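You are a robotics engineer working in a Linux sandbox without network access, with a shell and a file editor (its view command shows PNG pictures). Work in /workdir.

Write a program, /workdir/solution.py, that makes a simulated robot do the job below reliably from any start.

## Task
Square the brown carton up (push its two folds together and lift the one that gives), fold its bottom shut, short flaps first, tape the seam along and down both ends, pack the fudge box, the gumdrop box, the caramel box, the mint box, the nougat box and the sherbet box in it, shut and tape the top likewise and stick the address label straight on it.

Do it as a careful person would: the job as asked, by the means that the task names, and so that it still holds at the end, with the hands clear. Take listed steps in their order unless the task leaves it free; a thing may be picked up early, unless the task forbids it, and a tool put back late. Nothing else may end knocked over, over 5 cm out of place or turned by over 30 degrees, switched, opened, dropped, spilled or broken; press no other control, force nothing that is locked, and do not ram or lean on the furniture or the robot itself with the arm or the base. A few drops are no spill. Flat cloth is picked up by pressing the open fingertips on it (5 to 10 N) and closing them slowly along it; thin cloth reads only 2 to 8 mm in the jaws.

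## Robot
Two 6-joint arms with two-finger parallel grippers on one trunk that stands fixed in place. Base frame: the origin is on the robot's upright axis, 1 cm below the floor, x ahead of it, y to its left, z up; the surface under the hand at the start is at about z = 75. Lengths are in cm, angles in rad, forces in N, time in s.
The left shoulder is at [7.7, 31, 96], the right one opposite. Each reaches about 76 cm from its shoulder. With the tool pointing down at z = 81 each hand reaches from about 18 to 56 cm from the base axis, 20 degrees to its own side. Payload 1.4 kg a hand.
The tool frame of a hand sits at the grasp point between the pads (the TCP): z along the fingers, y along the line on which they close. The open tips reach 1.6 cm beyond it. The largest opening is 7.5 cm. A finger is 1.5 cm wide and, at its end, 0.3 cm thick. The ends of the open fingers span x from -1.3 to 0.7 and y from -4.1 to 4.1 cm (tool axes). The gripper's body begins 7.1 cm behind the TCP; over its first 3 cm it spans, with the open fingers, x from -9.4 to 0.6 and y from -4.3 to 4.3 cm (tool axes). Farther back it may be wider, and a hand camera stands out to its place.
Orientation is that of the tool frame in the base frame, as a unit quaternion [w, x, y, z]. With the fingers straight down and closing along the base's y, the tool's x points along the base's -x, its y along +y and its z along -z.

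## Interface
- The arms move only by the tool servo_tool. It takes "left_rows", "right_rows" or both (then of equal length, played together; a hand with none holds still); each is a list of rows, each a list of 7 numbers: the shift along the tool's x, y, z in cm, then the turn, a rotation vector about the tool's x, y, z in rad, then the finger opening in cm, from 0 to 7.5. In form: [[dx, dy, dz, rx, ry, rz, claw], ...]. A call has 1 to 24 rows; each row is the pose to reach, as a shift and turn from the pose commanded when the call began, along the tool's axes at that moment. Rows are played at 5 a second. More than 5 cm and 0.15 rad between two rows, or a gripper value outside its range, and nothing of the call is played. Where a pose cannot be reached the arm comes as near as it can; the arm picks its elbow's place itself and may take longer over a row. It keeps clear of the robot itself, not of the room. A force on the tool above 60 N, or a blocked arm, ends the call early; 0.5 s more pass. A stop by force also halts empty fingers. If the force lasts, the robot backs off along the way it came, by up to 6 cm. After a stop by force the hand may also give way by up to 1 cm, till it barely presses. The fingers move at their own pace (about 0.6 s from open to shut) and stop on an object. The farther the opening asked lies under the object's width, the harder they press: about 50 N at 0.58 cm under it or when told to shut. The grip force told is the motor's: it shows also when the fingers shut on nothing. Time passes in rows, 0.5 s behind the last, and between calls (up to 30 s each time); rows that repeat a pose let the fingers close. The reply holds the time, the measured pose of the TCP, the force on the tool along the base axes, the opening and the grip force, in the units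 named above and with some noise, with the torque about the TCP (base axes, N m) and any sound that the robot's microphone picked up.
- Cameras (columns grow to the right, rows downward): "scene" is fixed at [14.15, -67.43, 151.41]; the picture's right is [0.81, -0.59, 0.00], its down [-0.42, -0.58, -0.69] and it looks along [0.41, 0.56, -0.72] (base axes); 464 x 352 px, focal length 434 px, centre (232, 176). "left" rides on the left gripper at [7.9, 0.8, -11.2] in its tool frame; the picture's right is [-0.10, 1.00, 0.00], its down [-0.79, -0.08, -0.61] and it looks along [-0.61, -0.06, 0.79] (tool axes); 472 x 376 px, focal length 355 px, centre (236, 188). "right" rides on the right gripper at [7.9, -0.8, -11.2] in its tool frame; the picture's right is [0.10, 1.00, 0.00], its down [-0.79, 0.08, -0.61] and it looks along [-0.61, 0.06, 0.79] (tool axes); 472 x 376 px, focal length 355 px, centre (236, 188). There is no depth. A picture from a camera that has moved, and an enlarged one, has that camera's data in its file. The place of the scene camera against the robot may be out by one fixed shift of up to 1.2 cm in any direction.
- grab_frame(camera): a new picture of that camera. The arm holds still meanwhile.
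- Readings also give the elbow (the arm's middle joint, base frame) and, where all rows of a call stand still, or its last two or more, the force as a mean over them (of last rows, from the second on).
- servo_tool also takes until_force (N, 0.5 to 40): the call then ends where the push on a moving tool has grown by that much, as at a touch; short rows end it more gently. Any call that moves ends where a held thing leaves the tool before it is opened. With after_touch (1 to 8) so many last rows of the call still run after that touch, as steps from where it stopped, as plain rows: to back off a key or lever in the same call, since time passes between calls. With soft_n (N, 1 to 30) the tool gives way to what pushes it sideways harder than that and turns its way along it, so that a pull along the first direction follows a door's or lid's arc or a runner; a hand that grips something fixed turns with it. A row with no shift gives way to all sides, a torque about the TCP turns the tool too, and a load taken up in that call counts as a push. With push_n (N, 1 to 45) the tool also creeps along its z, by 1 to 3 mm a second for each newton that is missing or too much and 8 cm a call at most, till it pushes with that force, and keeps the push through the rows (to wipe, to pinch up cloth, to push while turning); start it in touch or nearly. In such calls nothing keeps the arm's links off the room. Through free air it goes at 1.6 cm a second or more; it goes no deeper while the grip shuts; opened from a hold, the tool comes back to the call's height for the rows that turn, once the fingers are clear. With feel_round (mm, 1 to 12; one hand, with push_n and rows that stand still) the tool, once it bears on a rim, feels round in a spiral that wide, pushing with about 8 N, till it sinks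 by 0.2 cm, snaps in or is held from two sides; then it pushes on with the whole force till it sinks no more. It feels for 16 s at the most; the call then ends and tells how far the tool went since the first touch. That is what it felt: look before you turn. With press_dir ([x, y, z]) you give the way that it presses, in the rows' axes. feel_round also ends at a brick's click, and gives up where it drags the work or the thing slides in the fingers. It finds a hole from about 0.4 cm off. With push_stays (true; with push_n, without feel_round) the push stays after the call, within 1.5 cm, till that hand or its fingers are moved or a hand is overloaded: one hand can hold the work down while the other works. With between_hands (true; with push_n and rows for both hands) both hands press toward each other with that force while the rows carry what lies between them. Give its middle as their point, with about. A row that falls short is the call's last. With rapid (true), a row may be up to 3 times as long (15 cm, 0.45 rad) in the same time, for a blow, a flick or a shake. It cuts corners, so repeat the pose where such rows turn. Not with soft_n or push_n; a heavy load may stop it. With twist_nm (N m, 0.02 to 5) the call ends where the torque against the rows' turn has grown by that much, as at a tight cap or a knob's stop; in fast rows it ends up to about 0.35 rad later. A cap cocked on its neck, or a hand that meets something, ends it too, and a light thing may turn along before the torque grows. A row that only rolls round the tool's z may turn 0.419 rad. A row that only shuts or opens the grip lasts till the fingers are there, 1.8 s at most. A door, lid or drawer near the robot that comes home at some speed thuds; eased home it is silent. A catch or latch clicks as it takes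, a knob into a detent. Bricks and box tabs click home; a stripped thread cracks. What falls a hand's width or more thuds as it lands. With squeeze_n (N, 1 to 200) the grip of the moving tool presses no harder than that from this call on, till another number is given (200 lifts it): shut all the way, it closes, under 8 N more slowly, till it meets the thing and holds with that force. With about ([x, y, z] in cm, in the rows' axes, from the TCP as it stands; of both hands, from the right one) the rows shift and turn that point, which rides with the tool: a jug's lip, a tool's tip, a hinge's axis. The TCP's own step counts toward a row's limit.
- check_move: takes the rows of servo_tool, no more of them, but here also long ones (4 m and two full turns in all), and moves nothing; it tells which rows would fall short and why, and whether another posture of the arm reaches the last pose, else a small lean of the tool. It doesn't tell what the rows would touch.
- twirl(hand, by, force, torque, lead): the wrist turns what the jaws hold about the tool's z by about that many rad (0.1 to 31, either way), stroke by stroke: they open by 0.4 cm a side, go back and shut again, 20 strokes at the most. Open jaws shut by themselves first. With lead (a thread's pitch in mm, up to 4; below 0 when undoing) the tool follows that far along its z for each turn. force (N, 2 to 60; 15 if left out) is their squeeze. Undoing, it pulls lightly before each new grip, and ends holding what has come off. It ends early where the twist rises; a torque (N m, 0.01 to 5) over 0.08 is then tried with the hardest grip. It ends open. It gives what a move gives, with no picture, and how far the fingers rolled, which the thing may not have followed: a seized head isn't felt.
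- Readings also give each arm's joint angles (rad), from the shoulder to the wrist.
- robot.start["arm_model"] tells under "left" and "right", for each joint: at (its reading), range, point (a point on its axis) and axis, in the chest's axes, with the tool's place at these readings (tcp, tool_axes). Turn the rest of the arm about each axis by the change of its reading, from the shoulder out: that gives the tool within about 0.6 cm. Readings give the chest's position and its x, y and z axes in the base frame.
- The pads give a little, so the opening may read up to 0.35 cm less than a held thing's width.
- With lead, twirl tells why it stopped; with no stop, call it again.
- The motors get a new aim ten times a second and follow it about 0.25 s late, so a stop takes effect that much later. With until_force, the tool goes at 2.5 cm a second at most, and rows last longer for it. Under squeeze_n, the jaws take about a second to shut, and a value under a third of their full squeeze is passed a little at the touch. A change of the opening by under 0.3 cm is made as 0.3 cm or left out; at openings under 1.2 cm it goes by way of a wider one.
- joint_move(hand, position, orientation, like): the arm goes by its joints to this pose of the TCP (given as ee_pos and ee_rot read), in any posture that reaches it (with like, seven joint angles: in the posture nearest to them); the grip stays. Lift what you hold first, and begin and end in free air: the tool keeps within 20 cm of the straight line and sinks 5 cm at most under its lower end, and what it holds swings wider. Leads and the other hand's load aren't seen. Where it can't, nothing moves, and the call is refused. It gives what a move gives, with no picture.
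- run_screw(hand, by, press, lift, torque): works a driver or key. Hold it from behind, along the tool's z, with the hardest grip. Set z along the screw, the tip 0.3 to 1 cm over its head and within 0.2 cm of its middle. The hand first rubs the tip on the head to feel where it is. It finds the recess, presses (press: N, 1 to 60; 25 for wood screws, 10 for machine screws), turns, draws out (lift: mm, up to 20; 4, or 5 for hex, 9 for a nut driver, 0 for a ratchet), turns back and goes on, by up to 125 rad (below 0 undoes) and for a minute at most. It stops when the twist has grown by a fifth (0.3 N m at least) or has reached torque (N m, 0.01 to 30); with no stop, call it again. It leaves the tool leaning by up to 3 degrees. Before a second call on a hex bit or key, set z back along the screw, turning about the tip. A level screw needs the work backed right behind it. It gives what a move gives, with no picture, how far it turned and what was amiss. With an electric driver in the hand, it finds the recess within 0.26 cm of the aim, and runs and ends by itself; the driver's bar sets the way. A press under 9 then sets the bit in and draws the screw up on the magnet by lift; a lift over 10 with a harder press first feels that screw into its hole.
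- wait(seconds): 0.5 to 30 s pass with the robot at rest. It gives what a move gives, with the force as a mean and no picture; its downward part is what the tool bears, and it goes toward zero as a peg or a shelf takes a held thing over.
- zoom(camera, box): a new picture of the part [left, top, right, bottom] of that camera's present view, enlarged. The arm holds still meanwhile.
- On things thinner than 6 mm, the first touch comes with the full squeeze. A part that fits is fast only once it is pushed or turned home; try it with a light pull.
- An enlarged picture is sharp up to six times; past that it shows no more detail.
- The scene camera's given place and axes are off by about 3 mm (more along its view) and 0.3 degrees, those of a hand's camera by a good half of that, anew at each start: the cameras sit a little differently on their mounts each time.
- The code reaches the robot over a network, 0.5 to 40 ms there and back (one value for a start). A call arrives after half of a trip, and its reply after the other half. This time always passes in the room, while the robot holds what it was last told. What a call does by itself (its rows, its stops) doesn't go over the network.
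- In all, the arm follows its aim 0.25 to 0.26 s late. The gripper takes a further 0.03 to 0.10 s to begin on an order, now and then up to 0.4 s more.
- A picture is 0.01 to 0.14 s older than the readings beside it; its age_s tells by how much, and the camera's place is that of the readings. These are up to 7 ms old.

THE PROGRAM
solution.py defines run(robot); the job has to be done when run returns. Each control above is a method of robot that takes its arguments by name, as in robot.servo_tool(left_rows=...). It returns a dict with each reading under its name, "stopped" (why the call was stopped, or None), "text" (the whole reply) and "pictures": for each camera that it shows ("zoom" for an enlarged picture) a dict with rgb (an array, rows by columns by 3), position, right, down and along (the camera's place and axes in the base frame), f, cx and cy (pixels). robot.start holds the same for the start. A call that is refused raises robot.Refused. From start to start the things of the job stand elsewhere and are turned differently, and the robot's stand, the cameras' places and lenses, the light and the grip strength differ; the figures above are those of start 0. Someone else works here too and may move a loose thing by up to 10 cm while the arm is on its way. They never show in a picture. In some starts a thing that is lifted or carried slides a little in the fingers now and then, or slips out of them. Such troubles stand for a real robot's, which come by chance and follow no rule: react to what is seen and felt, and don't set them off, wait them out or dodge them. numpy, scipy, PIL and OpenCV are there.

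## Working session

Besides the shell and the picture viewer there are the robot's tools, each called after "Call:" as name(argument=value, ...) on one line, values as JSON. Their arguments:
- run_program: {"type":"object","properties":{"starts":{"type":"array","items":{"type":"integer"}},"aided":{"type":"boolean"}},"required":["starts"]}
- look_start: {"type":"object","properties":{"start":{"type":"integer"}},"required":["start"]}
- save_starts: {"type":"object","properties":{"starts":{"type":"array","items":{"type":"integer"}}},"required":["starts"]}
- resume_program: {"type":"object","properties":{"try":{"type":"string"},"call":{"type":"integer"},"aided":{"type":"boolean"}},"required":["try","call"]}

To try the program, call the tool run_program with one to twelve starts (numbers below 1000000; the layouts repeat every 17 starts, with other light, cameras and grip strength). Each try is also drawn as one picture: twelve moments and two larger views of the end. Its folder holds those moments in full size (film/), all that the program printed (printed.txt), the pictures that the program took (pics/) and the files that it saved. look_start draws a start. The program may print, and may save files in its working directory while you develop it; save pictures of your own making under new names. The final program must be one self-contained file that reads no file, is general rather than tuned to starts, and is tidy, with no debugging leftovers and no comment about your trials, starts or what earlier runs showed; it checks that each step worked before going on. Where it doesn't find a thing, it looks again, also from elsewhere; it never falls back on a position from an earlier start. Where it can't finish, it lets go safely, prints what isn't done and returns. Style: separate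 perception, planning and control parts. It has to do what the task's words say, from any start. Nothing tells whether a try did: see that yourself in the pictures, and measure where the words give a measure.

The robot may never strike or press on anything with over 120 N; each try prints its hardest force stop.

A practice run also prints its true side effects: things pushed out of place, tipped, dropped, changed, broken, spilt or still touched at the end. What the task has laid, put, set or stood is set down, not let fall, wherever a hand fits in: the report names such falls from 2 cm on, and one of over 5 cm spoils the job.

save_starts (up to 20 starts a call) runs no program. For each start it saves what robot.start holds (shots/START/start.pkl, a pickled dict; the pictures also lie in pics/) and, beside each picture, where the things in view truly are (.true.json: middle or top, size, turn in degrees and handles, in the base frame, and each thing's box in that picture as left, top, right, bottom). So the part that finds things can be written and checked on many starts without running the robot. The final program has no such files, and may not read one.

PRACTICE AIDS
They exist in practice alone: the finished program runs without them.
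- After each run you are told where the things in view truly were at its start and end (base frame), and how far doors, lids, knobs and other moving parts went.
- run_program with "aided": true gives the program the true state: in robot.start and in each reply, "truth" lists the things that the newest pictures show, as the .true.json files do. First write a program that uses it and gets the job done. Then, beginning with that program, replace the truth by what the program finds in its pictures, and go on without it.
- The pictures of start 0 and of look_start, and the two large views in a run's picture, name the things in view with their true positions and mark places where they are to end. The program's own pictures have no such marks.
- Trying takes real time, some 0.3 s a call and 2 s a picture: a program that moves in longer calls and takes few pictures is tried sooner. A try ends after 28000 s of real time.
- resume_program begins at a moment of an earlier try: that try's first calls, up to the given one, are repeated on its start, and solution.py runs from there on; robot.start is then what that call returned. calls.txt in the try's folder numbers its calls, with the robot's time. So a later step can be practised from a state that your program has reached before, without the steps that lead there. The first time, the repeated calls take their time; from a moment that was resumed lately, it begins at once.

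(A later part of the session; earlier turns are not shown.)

```bash
cd /workdir && cat src/f_planning.py src/h_control.py src/z_dev.py exp/d1.py S.py build fake.py
```

```text
# =============================================================================================
# Planning: postures and routes that keep clear of things
# =============================================================================================

ATTITUDES = pose(axes=Rotation.random(24000, random_state=1).as_matrix())
ATTITUDES = ATTITUDES[ATTITUDES[:, 2, 2] < 0.1]         # the fingers never need to point up
TRUNK = Block(shift(0, 0, 135), np.array([7, 7, 45]))


@dataclass(frozen=True)
class Room:
    """What an arm has to keep clear of."""
    table: float
    blocks: tuple = ()
    balls: tuple = ()

    def plus(self, *blocks):
        return replace(self, blocks=self.blocks + blocks)

    def clearances(self, middles, radii):
        """For each ball."""
        distance = middles[..., 2] - self.table
        for block in (PEDESTAL, TRUNK, *self.blocks):
            distance = np.minimum(distance, block.distance(middles))
        for middle, radius in zip(*self.balls):
            distance = np.minimum(distance, norm(middles - middle) - radius - 1.5)
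        return distance - radii


def rate_paths(arm, paths, rooms, gap, touching=2, load=None):
    """Comfort of each path of tool poses: its joint margin, or less where it passes close to a thing.

    `rooms` is one room, or one for each pose. The last `touching` balls of the fingers may touch.
    """
    joints, margins = arm.solve(paths)
    comfort = np.minimum(margins.min(-1), 0.35)
    comfort[np.abs(np.diff(joints, axis=-2, prepend=joints[:, :1])).max((-1, -2)) > 2] = -1
    for index in range(paths.shape[1]):
        room = rooms[index] if isinstance(rooms, list) else rooms
        alive = comfort > 0
        clearances = room.clearances(*arm.balls(joints[alive, index], gap, load))[:, :-touching or None]
        comfort[alive] = np.minimum(comfort[alive], 0.15 + 0.2 * clearances.min(-1))
    return np.where(comfort > 0, comfort, -np.inf)


def best_of(comfort, what):
    if not np.isfinite(comfort).any():
        raise Trouble(f'no way to {what}')
    return int(np.argmax(comfort))


def plan_route(arm, start, goal, room, gap, load):
    """Joint postures from start to goal that keep 3 cm clear, less only near ends that are closer."""
    ends = np.array([start, goal])
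    end_places = place_of(arm.tool(ends))
    end_clearances = room.clearances(*arm.balls(ends, gap, load))

    def slack(corners):
        parts = (1 - np.cos(np.linspace(0, np.pi, 22)))[:, None] / 2
        joints = corners[:, :-1, None] + parts * np.diff(corners, axis=1)[:, :, None]
        tool, (shoulder, _, _, root, _) = arm.chain(joints)
        away = norm(place_of(tool)[..., None, :] - end_places)
        wanted = np.minimum(3, (end_clearances - 0.3 + 0.2 * away[..., None]).min(-2))
        wanted = np.minimum(wanted, 1 + 0.2 * away.min(-1, keepdims=True))
        ahead = ((root - shoulder) * unit(shoulder - place_of(arm.base))).sum(-1) - 6
        return np.minimum((room.clearances(*arm.balls(joints, gap, load)) - wanted).min(-1), ahead).min((1, 2))

    dice = np.random.default_rng(0)
    best = np.linspace(start, goal, 4)
    best_slack = slack(best[None])[0]
    for attempt, spread in enumerate(np.linspace(0.15, 1, 24)):
        if best_slack >= 0:
            break
        if attempt % 3 == 2:
            middles = best[1:3] + dice.normal(0, 0.1, (40, 2, 6))
        else:
            parts = dice.uniform([[0], [0.6]], [[0.4], [1]], (40, 2, 1))
            lift = dice.uniform(0, 1.5 * spread, (40, 1, 1)) * [0, -0.6, -0.4, 0.3, 0, 0]
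            middles = start + parts * (goal - start) + lift + dice.normal(0, 0.4 * spread, (40, 2, 6))
        middles = np.clip(middles, JOINT_RANGE[0] + [0.5, 0.6, 0.5, 0.1, 0.1, 0.1], JOINT_RANGE[1] - [0.5, *[0.1] * 5])
        corners = np.concatenate([np.tile(start, (40, 1, 1)), middles, np.tile(goal, (40, 1, 1))], 1)
        slacks = slack(corners)
        index = np.argmax(100 * np.minimum(slacks, 0) - norm(np.diff(corners, axis=1)).sum(1))
        if slacks[index] > best_slack:
            best, best_slack = corners[index], slacks[index]
    if best_slack < -1:
        raise Trouble('no clear route for the arm')
    return np.vstack([np.linspace(first, second, int(np.abs(second - first).max() / 0.01) + 2)
                      for first, second in zip(best, best[1:])])


def viewpoints(hand, arm, target, distances, room, steepness=45):
    """Postures from which the hand's camera looks past the fingertips at the target."""
    camera = hand_camera(hand)
    sight = ATTITUDES[:, :3, :3] @ camera[:3, :3] @ unit([0, -0.2, 1])
    steep = sight[:, 2] < -sin(steepness)
    ranges = np.random.default_rng(0).uniform(*distances, (steep.sum(), 1))
    tools = pose(target - sight[steep] * ranges, ATTITUDES[steep, :3, :3]) @ pose(-place_of(camera))
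    joints, margins = arm.solve(tools)
    joints = joints[(margins > 0.12) & (np.abs(joints[:, 0]) < 1.3) & (joints[:, 1] > -0.3)]
    return joints[room.clearances(*arm.balls(joints, OPEN)).min(-1) > 3.5]


def spread_out(choices, start):
    """One posture from each set, all as unlike as can be, in an order that is short to travel."""
    chosen = [start]
    for joints in choices:
        if len(joints):
            chosen.append(joints[norm((joints[:, None] - chosen) * [1, 1, 1, 1, 1, 0.5]).min(1).argmax()])
    tour, left = chosen[:1], chosen[1:]
    while left:
        tour.append(left.pop(int(np.argmin(norm(left - tour[-1])))))
    return tour[1:]


# =============================================================================================
# Control: driving the two arms
# =============================================================================================

class Hands:
    """Moves the tools to true poses; the arm models turn these into what the motors should read."""

    def __init__(self, robot):
        self.robot = robot
        self.reading = dict(robot.start)
        self.ideal = {hand: Arm(hand) for hand in HANDS}
        self.arm = dict(self.ideal)
        self.order = {hand: self.read_pose(hand) for hand in HANDS}
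        self.gap = dict.fromkeys(HANDS, OPEN)
        self.load = dict.fromkeys(HANDS)

    def call(self, control, **arguments):
        try:
            reply = getattr(self.robot, control)(**arguments)
        except self.robot.Refused as refusal:
            raise Trouble(f'{control} was refused: {refusal}') from refusal
        self.reading.update(reply)
        return reply

    def read_pose(self, hand):
        w, x, y, z = self.reading[f'{hand}_ee_rot']
        return pose(self.reading[f'{hand}_ee_pos'], Rotation.from_quat([x, y, z, w]).as_matrix())

    def joints(self, hand):
        return self.ideal[hand].solve(self.read_pose(hand))[0]

    def ordered_joints(self, hand):
        return self.ideal[hand].solve(self.order[hand])[0]

    def tool(self, hand):
        return self.arm[hand].tool(self.joints(hand))

    def fingertip(self, hand):
        return apply(self.tool(hand), FINGERTIP)

    def opening(self, hand):
        return self.reading[f'{hand}_finger_gap']

    def balls(self, hand):
        return self.arm[hand].balls(self.joints(hand), self.opening(hand), self.load[hand])

    def pressing(self, hand, tool, force):
        return self.arm[hand].pressing(tool, force)

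    def wait(self, seconds):
        self.call('wait', seconds=seconds)

    def move(self, step=3., turn=0.13, **goals):
        """Straight through the poses given for each hand, by at most `step` and `turn` a row."""
        corners = {hand: [self.order[hand]] for hand in goals}
        for hand, tools in goals.items():
            joints, margins = self.arm[hand].solve(np.reshape(tools, (-1, 4, 4)))
            if margins.min() < -0.08:
                raise Trouble(f'a pose is out of the {hand} arm\'s reach')
            corners[hand] += list(self.ideal[hand].tool(np.clip(joints, *JOINT_RANGE)))
        paths = {hand: [] for hand in goals}
        for legs in zip(*(zip(poses, poses[1:]) for poses in corners.values())):
            count = 1 + int(max(max(norm(place_of(second) - place_of(first)) / step,
                                    norm(turn_between(first, second)) / turn) for first, second in legs))
            for hand, leg in zip(goals, legs):
                paths[hand] += [blend(*leg, (index + 1) / count) for index in range(count)]
        self.play(paths)

    def play(self, paths, **options):
        count = len(next(iter(paths.values())))
        for batch in np.array_split(np.arange(count), -(-count // 24)):
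            rows = {f'{hand}_rows': [self.row(hand, path[index]) for index in batch] for hand, path in paths.items()}
            stopped = self.call('servo_tool', **rows, **options)['stopped']
            for hand, path in paths.items():
                self.order[hand] = self.read_pose(hand) if stopped else path[batch[-1]]
            if stopped:
                raise Trouble(f'a move was stopped: {stopped}')

    def row(self, hand, target):
        offset = apply(inverse(self.order[hand]), place_of(target))
        return [*offset.tolist(), *turn_between(self.order[hand], target).tolist(), float(self.gap[hand])]

    def grip(self, squeeze=200, **gaps):
        gaps = {hand: gap for hand, gap in gaps.items() if gap != self.gap[hand]}
        if gaps:
            self.gap.update(gaps)
            self.play({hand: [self.order[hand]] * (1 if squeeze == 200 else 6) for hand in gaps}, squeeze_n=squeeze)

    def settle(self, **goals):
        """Make up for what friction and sag keep the free tools off their goals."""
        self.move(**{hand: self.arm[hand].tool(self.ordered_joints(hand) + self.arm[hand].solve(goal)[0]
                                               - self.joints(hand)) for hand, goal in goals.items()})

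    def travel(self, hand, goal, room, step=4.5):
        """To a tool pose or a posture, round whatever is in the room."""
        arm = self.arm[hand]
        if goal.ndim == 2:
            goal, margin = arm.solve(goal)
            if margin < -0.03:
                raise Trouble(f'a goal is out of the {hand} arm\'s reach')
        start = self.ordered_joints(hand)
        if np.abs(goal - start).max() < 0.003:
            return
        room = replace(room, balls=self.balls(OTHER[hand]))
        poses = self.ideal[hand].tool(plan_route(arm, start, goal, room, self.opening(hand), self.load[hand]))
        path = [poses[0]]
        for before, after in zip(poses, poses[1:]):
            if norm(place_of(after) - place_of(path[-1])) > step or norm(turn_between(path[-1], after)) > 0.032 * step:
                path.append(before)
        self.play({hand: path[1:] + [poses[-1]]})


# ---- development harness (not in the final build) ----
import pickle, time, traceback
np.set_printoptions(precision=2, suppress=True, linewidth=160)
class Spy:
    def __init__(s, robot):
        s.r=robot; s.start=robot.start; s.Refused=robot.Refused; s.n=0; s.truth={}; s.fresh={}; s.log=[]; s.take(robot.start); s.said=set(); s.pics=0
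    def take(s, r):
        s.last=r
        if 'truth' in r: s.fresh={t['name']:t for t in r['truth']}; s.truth.update(s.fresh)
    def __getattr__(s, name):
        def f(**k):
            s.n+=1; r=getattr(s.r,name)(**k); s.take(r)
            if name in('grab_frame','zoom'): s.pics+=1
            for l in r['text'].split('\n'):
                if not l.startswith(('left_','right_','clock','chest','left joints allow','right joints allow')) and 'times; it has' not in l and l.strip() and l!='taken' and 'rip' not in l.split(): print(f'   [{s.n}]',l[:140])
            return r
        return f
def run(robot):
    spy=Spy(robot); H=Hands(spy); log=[]
    rest=lambda h:np.array([-SIDE[h]*2.05,-.5,1.95,1.1,0,0])
    def pic(cam,tag,box=None):
        r=H.call('grab_frame',camera=cam) if box is None else H.call('zoom',camera=cam,box=box)
        p=r['pictures'][cam if box is None else 'zoom']; log.append(dict(cam=cam,tag=tag,pic=p,q={h:H.joints(h) for h in HANDS},gap={h:H.opening(h) for h in HANDS})); return p
    for h in HANDS: H.travel(h,rest(h),Room(84))
    p=pic('scene','full'); v=View(p,pose(p['position'],np.c_[p['right'],p['down'],p['along']])); v.tint-=np.median(v.tint,(0,1))
    v.hidden|=beyond_outline(apply(inverse(v.frame),PEDESTAL.faces()),v.rays(v.lattice().reshape(-1,2))).reshape(v.hidden.shape)<.015
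    c=find_flat_carton(v,74.5)
    for a,b in zip(*grid([0,184],[0,140])): pic('scene','quad',[int(a),int(b),int(a+280),int(b+212)])
    room=Room(c.table+7,(Block(shift(c.x+24+30,0,100),vec(30,100,60)),))
    H.grip(left=0,right=0)
    for h in HANDS:
        s=SIDE[h]; pts=[c.point(a*s,b,0) for a,b in [(17,10),(17,-10),(-17,10),(-17,-10),(17,10),(17,-10),(-10,0),(10,0),(0,0)]]
        for q in spread_out([viewpoints(h,H.arm[h],P,(25,45),room) for P in pts],rest(h)): H.travel(h,q,room); pic(h,'cal')
        pts=[(-32,-8),(-32,14),(-12,20)] if h=='left' else [(36,-5),(36,10),(24,20)]
        for q in spread_out([viewpoints(h,H.arm[h],vec(c.x+b,c.y-a,c.table),(33,48),room,45) for a,b in pts],H.joints(h)): H.travel(h,q,room); pic(h,'things')
        H.travel(h,rest(h),room)
    pickle.dump(dict(log=log,truth=spy.truth),open('log.pkl','wb')); print(len(log),spy.n)
import glob,pickle,json,time,sys,os
for _f in sorted(glob.glob('/workdir/src/[a-z]_*.py')): exec(compile(open(_f).read(),_f,'exec'))
from mont import mont
np.set_printoptions(precision=2,suppress=True,linewidth=170)
def shot(s):
    T={}
    for f in glob.glob(f'/workdir/shots/{s}/pics/*.true.json'):
        for t in json.load(open(f))['things']: T[t['name']]=t
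    return pickle.load(open(f'/workdir/shots/{s}/start.pkl','rb')),T
def draw(view,things,base=None,col=(255,255,0)):
    im=np.clip(np.exp(view.level)-4,0,255).astype(np.uint8)[...,::-1].copy() if base is None else base
    if base is None: im[cv2.morphologyEx(view.hidden.astype(np.uint8),cv2.MORPH_GRADIENT,np.ones((2,2)))>0]=(255,0,255)
    for t in things:
        if t is None: continue
        for q in view.project(t.faces()): cv2.polylines(im,[np.clip(q*16,-1e6,1e6).astype(np.int32)],True,col,1,cv2.LINE_AA,4)
    return im
def grey3(a): return np.repeat(((a+1)*127).astype(np.uint8)[...,None],3,2)
#!/bin/bash
# ./build [final | extra files]
cd /workdir
if [ "$1" = final ]; then cat src/[a-y]_*.py > solution.py; else cat src/[a-z]_*.py "$@" > solution.py; fi
python3 -m py_compile solution.py
"""kinematic stand-in robot"""
from S import *
class Fake:
    class Refused(Exception): pass
    def __init__(s,n):
        s.start,T=shot(n); s.start['truth']=list(T.values()); s.r=dict(s.start); s.T={}; s.t=0
        for h in HANDS:
            w,x,y,z=s.r[h+'_ee_rot']; s.T[h]=pose(s.r[h+'_ee_pos'],Rotation.from_quat([x,y,z,w]).as_matrix())
    def __getattr__(s,n):
        def f(**k):
            for h in HANDS:
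                if h+'_rows' in k:
                    A=np.array(k[h+'_rows']); assert 1<=len(A)<=24; P=[np.eye(4)]+[pose(a[:3],Rotation.from_rotvec(a[3:6]).as_matrix()) for a in A]
                    for a,b in zip(P,P[1:]): assert norm(a[:3,3]-b[:3,3])<=5 and norm(turn_between(a,b))<=.15
                    T=s.T[h]=s.T[h]@P[-1]; s.r[h+'_ee_pos']=T[:3,3].tolist(); x,y,z,w=Rotation.from_matrix(T[:3,:3]).as_quat(); s.r[h+'_ee_rot']=[w,x,y,z]; s.r[h+'_finger_gap']=A[-1,6]
            s.r['pictures']={**s.start['pictures'],'zoom':s.start['pictures']['scene']}; s.r['text']=''; s.r['stopped']=None; return dict(s.r)
        return f
if __name__=='__main__':
    m={'__name__':'__main__'}; exec(open('/workdir/solution.py').read(),m); os.chdir('/workdir/tmp/dry')
    for n in sys.argv[1:]: t=time.time(); m['run'](Fake(int(n))); print(n,round(time.time()-t,1))
```

```bash
cd /workdir && cat tmp/f3.py tmp/f4.py tmp/f5.py tmp/f6.py; export PYTHONPATH=$PYTHONPATH:. ; time python3 tmp/f4.py runs/04[34]*
```

```text
from S import *
def survey(d):
    D=pickle.load(open(d+'/log.pkl','rb')); L=D['log']; T=D['truth']
    S=[Shot(l['cam'],l['pic'],l['q'],l['gap'],dict.fromkeys(HANDS)) for l in L]; cal=Calibration(); c0=find_flat_carton(cal.view(S[0]),74.5)
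    use=[s for s,l in zip(S,L) if l['tag'] in('cal','quad')]; c,e=cal.fit(use,c0); return cal,c,e,S,L,T
if __name__=='__main__':
  ims=[]
  for d in sys.argv[1:]:
    if not os.path.exists(d+'/log.pkl'): continue
    t0=time.time(); cal,c,e,S,L,T=survey(d); t=T['brown carton']; m=apply(pose(t['centre'])@rot_z(t['yaw']),[8.5,0,0])
    print(d[-10:],np.round([c.x-m[0],c.y-m[1],c.table-T['fudge box']['foot_top_z'][0],c.yaw-t['yaw'],c.scale*100],2),'e%.2f'%e,round(time.time()-t0,1),end=' ')
    for h in HANDS:
        q=np.array([s.joints[h] for s in S if s.camera==h]); A,B=cal.arm(h).tool(q),Arm(h).tool(q); print((A-B)[:,:3,3].mean(0).round(1),(A-B)[:,:3,3].std(0).round(1),np.degrees(norm(turn_between(A[0],B[0]))).round(1),end=' ')
    print()
    for i in (1,7,15,20,26):
        v=cal.view(S[i]); im=draw(v,[c]); ims.append(im)
        for p in v.pixels(sight_carton(v).contour()): cv2.circle(im,p.round().astype(int).tolist(),1,(0,0,255),-1)
  mont(ims[:15],'tmp/m.png',5,.8)
from S import *
from tmp.f3 import survey
W=900; im=np.full((700,W,3),255,np.uint8); ims=[]
def ortho(v,F,xr,yr,z,ppc=22):
    xs=np.arange(*xr,1/ppc); ys=np.arange(yr[1],yr[0],-1/ppc); A,B=np.meshgrid(xs,ys); u=v.project(apply(F,vec(A,B,z).reshape(-1,3))).reshape(*A.shape,2).astype(np.float32)
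    im=cv2.remap(draw(v,[]),u[...,0],u[...,1],cv2.INTER_CUBIC)
    for x in range(*xr):
        for y in range(*yr): cv2.circle(im,(int((x-xr[0])*ppc),int((yr[1]-y)*ppc)),2 if x%5==0 and y%5==0 else 0,(255,0,0) if x or y else (0,255,0),-1)
    return im
if __name__=='__main__':
  P={n:np.full((300,300,3),255,np.uint8) for n in 'fudge gumdrop caramel mint nougat sherbet'.split()}
  for d in sys.argv[1:]:
    if not os.path.exists(d+'/log.pkl'): continue
    R=survey(d); pickle.dump(R,open(d+'/sv.pkl','wb')); cal,c,e,S,L,T=R; t=T.get('brown carton'); 
    m=apply(pose(t['centre'])@rot_z(t['yaw']),[8.5,0,0]); m[2]=T['fudge box']['foot_top_z'][0]; G=c.frame@inverse(pose(m)@rot_z(t['yaw'])); print(d[-8:],(c.frame[:3,3]-m).round(1),round(c.yaw-t['yaw'],1),round(c.scale,3),round(e,2))
    for s in S[1:]:
        v=cal.view(s)
        for n in P:
            t=T[n+' box']; b=Block(G@pose(t['centre'])@rot_z(t['yaw']),np.array(t['size'])/2-.4); px=v.lattice(3).reshape(-1,2); px=px[(beyond_outline(apply(inverse(v.frame),b.faces()),v.rays(px))<0)&~v.sample(v.hidden,px)][::2]
            k=np.clip((v.sample(v.tint,px)*[60,-60]+150).astype(int),0,299); P[n][k[:,1],k[:,0]]=v.sample(s.picture['rgb'],px)[:,::-1]
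  for p in P.values():
    for k in range(30,300,60): p[k,::3]=0; p[::3,k]=0
  mont(list(P.values()),'tmp/m.png',3,1.3)
from S import *
from tmp.f4 import ortho
def load(d):
    cal,c,e,S,L,T=pickle.load(open(d+'/sv.pkl','rb')); t=T['brown carton']; m=apply(pose(t['centre'])@rot_z(t['yaw']),[8.5,0,0]); m[2]=T['fudge box']['foot_top_z'][0]; G=c.frame@inverse(pose(m)@rot_z(t['yaw']))
    return cal,c,S,L,T,lambda n:G@pose(T[n]['centre'])@rot_z(T[n]['yaw'])
DS=[d for d in sorted(glob.glob('runs/04[34]*')) if os.path.exists(d+'/sv.pkl')]
if __name__=='__main__':
  ims=[];im2=[]
  for d in DS:
    cal,c,S,L,T,W=load(d); g=lambda n:(T[n]['centre'][:2],T[n]['yaw'],T[n]['size']) if n in T else None
    print(np.round([c.x,c.y]),g('red tape gun'),g('leaflet'),(inverse(W('label feeder'))@W('address label'))[:3,3].round(1),T['label feeder']['size'],T['address label']['size'][:2])
    if d[-2:] in('12','19'):
        for s in S[-3:-1]: ims.append(ortho(cal.view(s),W('red tape gun')@shift(-15.35,-1.69),(-2,33),(-7,10),2.6,13))
        ims.append(ortho(cal.view(S[-3]),W('address label'),(-9,9),(-7,10),0,13)); ims.append(S[-5].picture['rgb'][:221,:455,::-1])
    F=rot_z(-90); o=[ortho(cal.view(s),F,(-65,75),(5,100),c.table,2.6) for s in S[:1]]; im2.append(o[0])
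  mont(ims,'tmp/a.png',4,1); mont(im2[:5],'tmp/b.png',5,1); a,b=cv2.imread('tmp/a.png'),cv2.imread('tmp/b.png'); w=min(a.shape[1],b.shape[1]); cv2.imwrite('tmp/m.png',np.vstack([a[:,:w],b[:,:w]]))
from tmp.f5 import *
def err(t,F,per=360):
    if t is None: return 'NONE'
    E=inverse(F)@t.frame; return '%.1f,%.1f,%.0f'%(E[0,3],E[1,3],wrap(bearing(E[:3,0]),per))
for d in DS:
    cal,c,S,L,T,W=load(d); V=[cal.view(s) for s in S[1:]]; t0=time.time(); R=[v for v,s in zip(V,S[1:]) if s.camera!='left']; Lf=[v for v,s in zip(V,S[1:]) if s.camera!='right']
    g=find_gun(Gun(c.x-13,c.y-40,c.table,0),21,R); l=find_label(Label(c.x+20,c.y-28,c.table,0),18,R); t1=time.time()
    o=d[-7:]+' gun '+err(g,W('red tape gun')@shift(-15.35,-1.69))+' lab '+err(l,W('address label')@rot_z(90))+' h%.1f |'%l.height; others=[g,l]
    for n in 'fudge nougat sherbet caramel mint gumdrop'.split():
        b=find_box(n,Box(c.x+5,c.y+25,c.table,0),34,Lf,others); o+=' '+err(b,W(n+' box')@rot_z(90),180)
        if b: others.append(b); o+=',%+.1f'%(b.size[2]-T[n+' box']['size'][2])
    t2=time.time(); print(o,round(t1-t0),round(t2-t1))
    E=[find_edge(c.place+[10,0,0],90,np.arange(30,80,.7),50,V),find_edge(c.place+[10,0,0],-90,np.arange(40,80,.7),50,V),find_edge(c.place,180,np.arange(13,30,.7),90,V),find_edge(c.place+[0,6,0],180,-np.arange(16,45,.7),40,V)]
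    print('    ',[(round(e.x),round(e.y),round(e.yaw),round(float(k),2)) for e,k in E],T['leaflet']['centre'][0]-9.6 if 'leaflet' in T else '')
3_start0 [0.4 0.8 0.2] 0.3 1.005 0.06
_start12 [ 0.7 -0.   0.2] 0.0 1.005 0.07
3_start3 [-0.1 -0.2  0.4] 0.2 1.003 0.08
_start11 [0.1 0.4 0.7] 0.4 1.003 0.1
_start14 [0.7 0.6 0.3] -0.4 1.005 0.06
_start19 [0.2 0.3 0.3] -0.0 1.004 0.09
_start25 [0.1 0.2 0.3] 0.1 1.003 0.08
_start27 [-0.4  0.1  0.6] -0.4 0.999 0.07
_start33 [ 0.1 -0.1  0.4] -0.3 1.005 0.07
real	0m38.710s
user	1m3.057s
sys	0m0.743s
```

```bash
cd /workdir && export PYTHONPATH=$PYTHONPATH:. ; time python3 tmp/f6.py
```

```text
_start0 gun -0.2,-0.3,1 lab -0.0,-0.3,-0 h7.7 | NONE 0.0,0.4,-0,-0.0 0.2,-1.0,2,+0.0 0.7,0.4,1,-0.1 0.1,-0.4,0,-0.1 0.5,-0.3,2,+0.1 2 8
     [(56, 54, 90, 0.46), (56, -77, -94, 0.55), (29, -21, 176, 0.78), (81, -15, 174, 0.51)] 
start12 gun 0.3,-0.6,2 lab 0.3,-0.1,-0 h7.5 | 0.1,-0.3,1,-0.0 0.2,-0.1,3,-0.1 -0.4,-0.1,-1,+0.0 -0.3,-0.0,-2,-0.1 0.1,0.4,-1,+0.0 -0.2,0.1,1,+0.1 2 10
     [(44, 41, 84, 0.51), (44, -90, -96, 0.67), (18, -23, 178, 0.43), (68, -17, 174, 0.72)] 
_start3 gun -0.1,-0.0,0 lab -0.1,-0.1,-1 h7.5 | -0.2,-0.3,0,-0.1 0.3,0.3,-2,-0.1 0.1,0.2,-0,-0.1 -0.1,0.3,1,-0.2 0.1,-0.2,-1,-0.0 -0.2,0.1,-1,+0.0 2 12
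     [(60, 67, 94, 0.59), (60, -64, -88, 0.51), (24, 9, -178, 0.6), (70, 15, -176, 0.73)] 69.60000000000001
start11 gun -0.6,-0.2,1 lab -0.5,-0.1,-0 h7.9 | 0.5,-0.2,0,+0.0 -0.5,-0.1,0,-0.1 -0.0,0.0,0,-0.1 -0.1,-0.0,1,-0.0 -0.0,0.3,1,-0.0 0.2,0.0,3,-0.0 2 9
     [(40, 46, 86, 0.52), (40, -86, -98, 0.55), (16, -20, 178, 0.61), (64, -14, 176, 0.72)] 63.199999999999996
start14 gun 0.5,-0.5,2 lab 0.3,0.1,0 h7.3 | NONE NONE NONE NONE -0.1,0.1,-0,-0.0 NONE 2 10
     [(60, 56, 92, 0.64), (60, -76, -88, 0.54), (32, -11, -178, 0.83), (83, -5, -178, 0.68)] 
start19 gun 0.2,-0.2,0 lab -0.1,-0.1,0 h7.5 | -0.4,0.1,1,+0.0 -0.0,-0.0,1,-0.1 -0.2,-0.2,1,+0.0 0.1,0.1,-1,-0.1 -0.1,0.2,1,-0.1 0.0,-0.2,1,+0.1 2 9
     [(43, 55, 94, 0.6), (43, -76, -82, 0.41), (17, -13, -178, 0.56), (66, -7, -178, 0.58)] 64.80000000000001
start25 gun 0.1,-0.7,3 lab -0.3,0.1,-0 h7.9 | 0.1,0.2,3,-0.1 0.1,0.0,-0,-0.0 -0.2,0.3,0,-0.1 NONE 1.7,0.0,-42,+1.5 NONE 2 11
     [(46, 41, 80, 0.37), (46, -90, -94, 0.67), (16, -27, 172, 0.37), (66, -21, 174, 0.63)] 65.80000000000001
start27 gun 0.7,-0.3,2 lab 0.5,-0.2,-0 h7.1 | -1.5,0.6,-89,+3.1 NONE NONE 0.1,0.9,3,+1.8 NONE 0.2,0.1,0,+0.1 2 11
     [(56, 43, 90, 0.48), (56, -86, -92, 0.6), (29, -20, 178, 0.66), (79, -14, 174, 0.65)] 78.80000000000001
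start33 gun 0.5,-1.8,6 lab 0.1,0.0,0 h7.5 | 0.1,0.0,1,-0.0 -0.1,0.3,-0,-0.1 -0.5,-0.2,0,-0.1 -0.1,0.3,2,-0.1 0.2,0.2,-1,+0.0 0.0,0.2,1,-0.0 2 12
     [(52, 49, 82, 0.29), (52, -83, -94, 0.61), (25, -10, 174, 0.71), (74, -4, 166, 0.63)] 74.30000000000001
real	1m57.208s
user	3m1.104s
sys	0m4.353s
```

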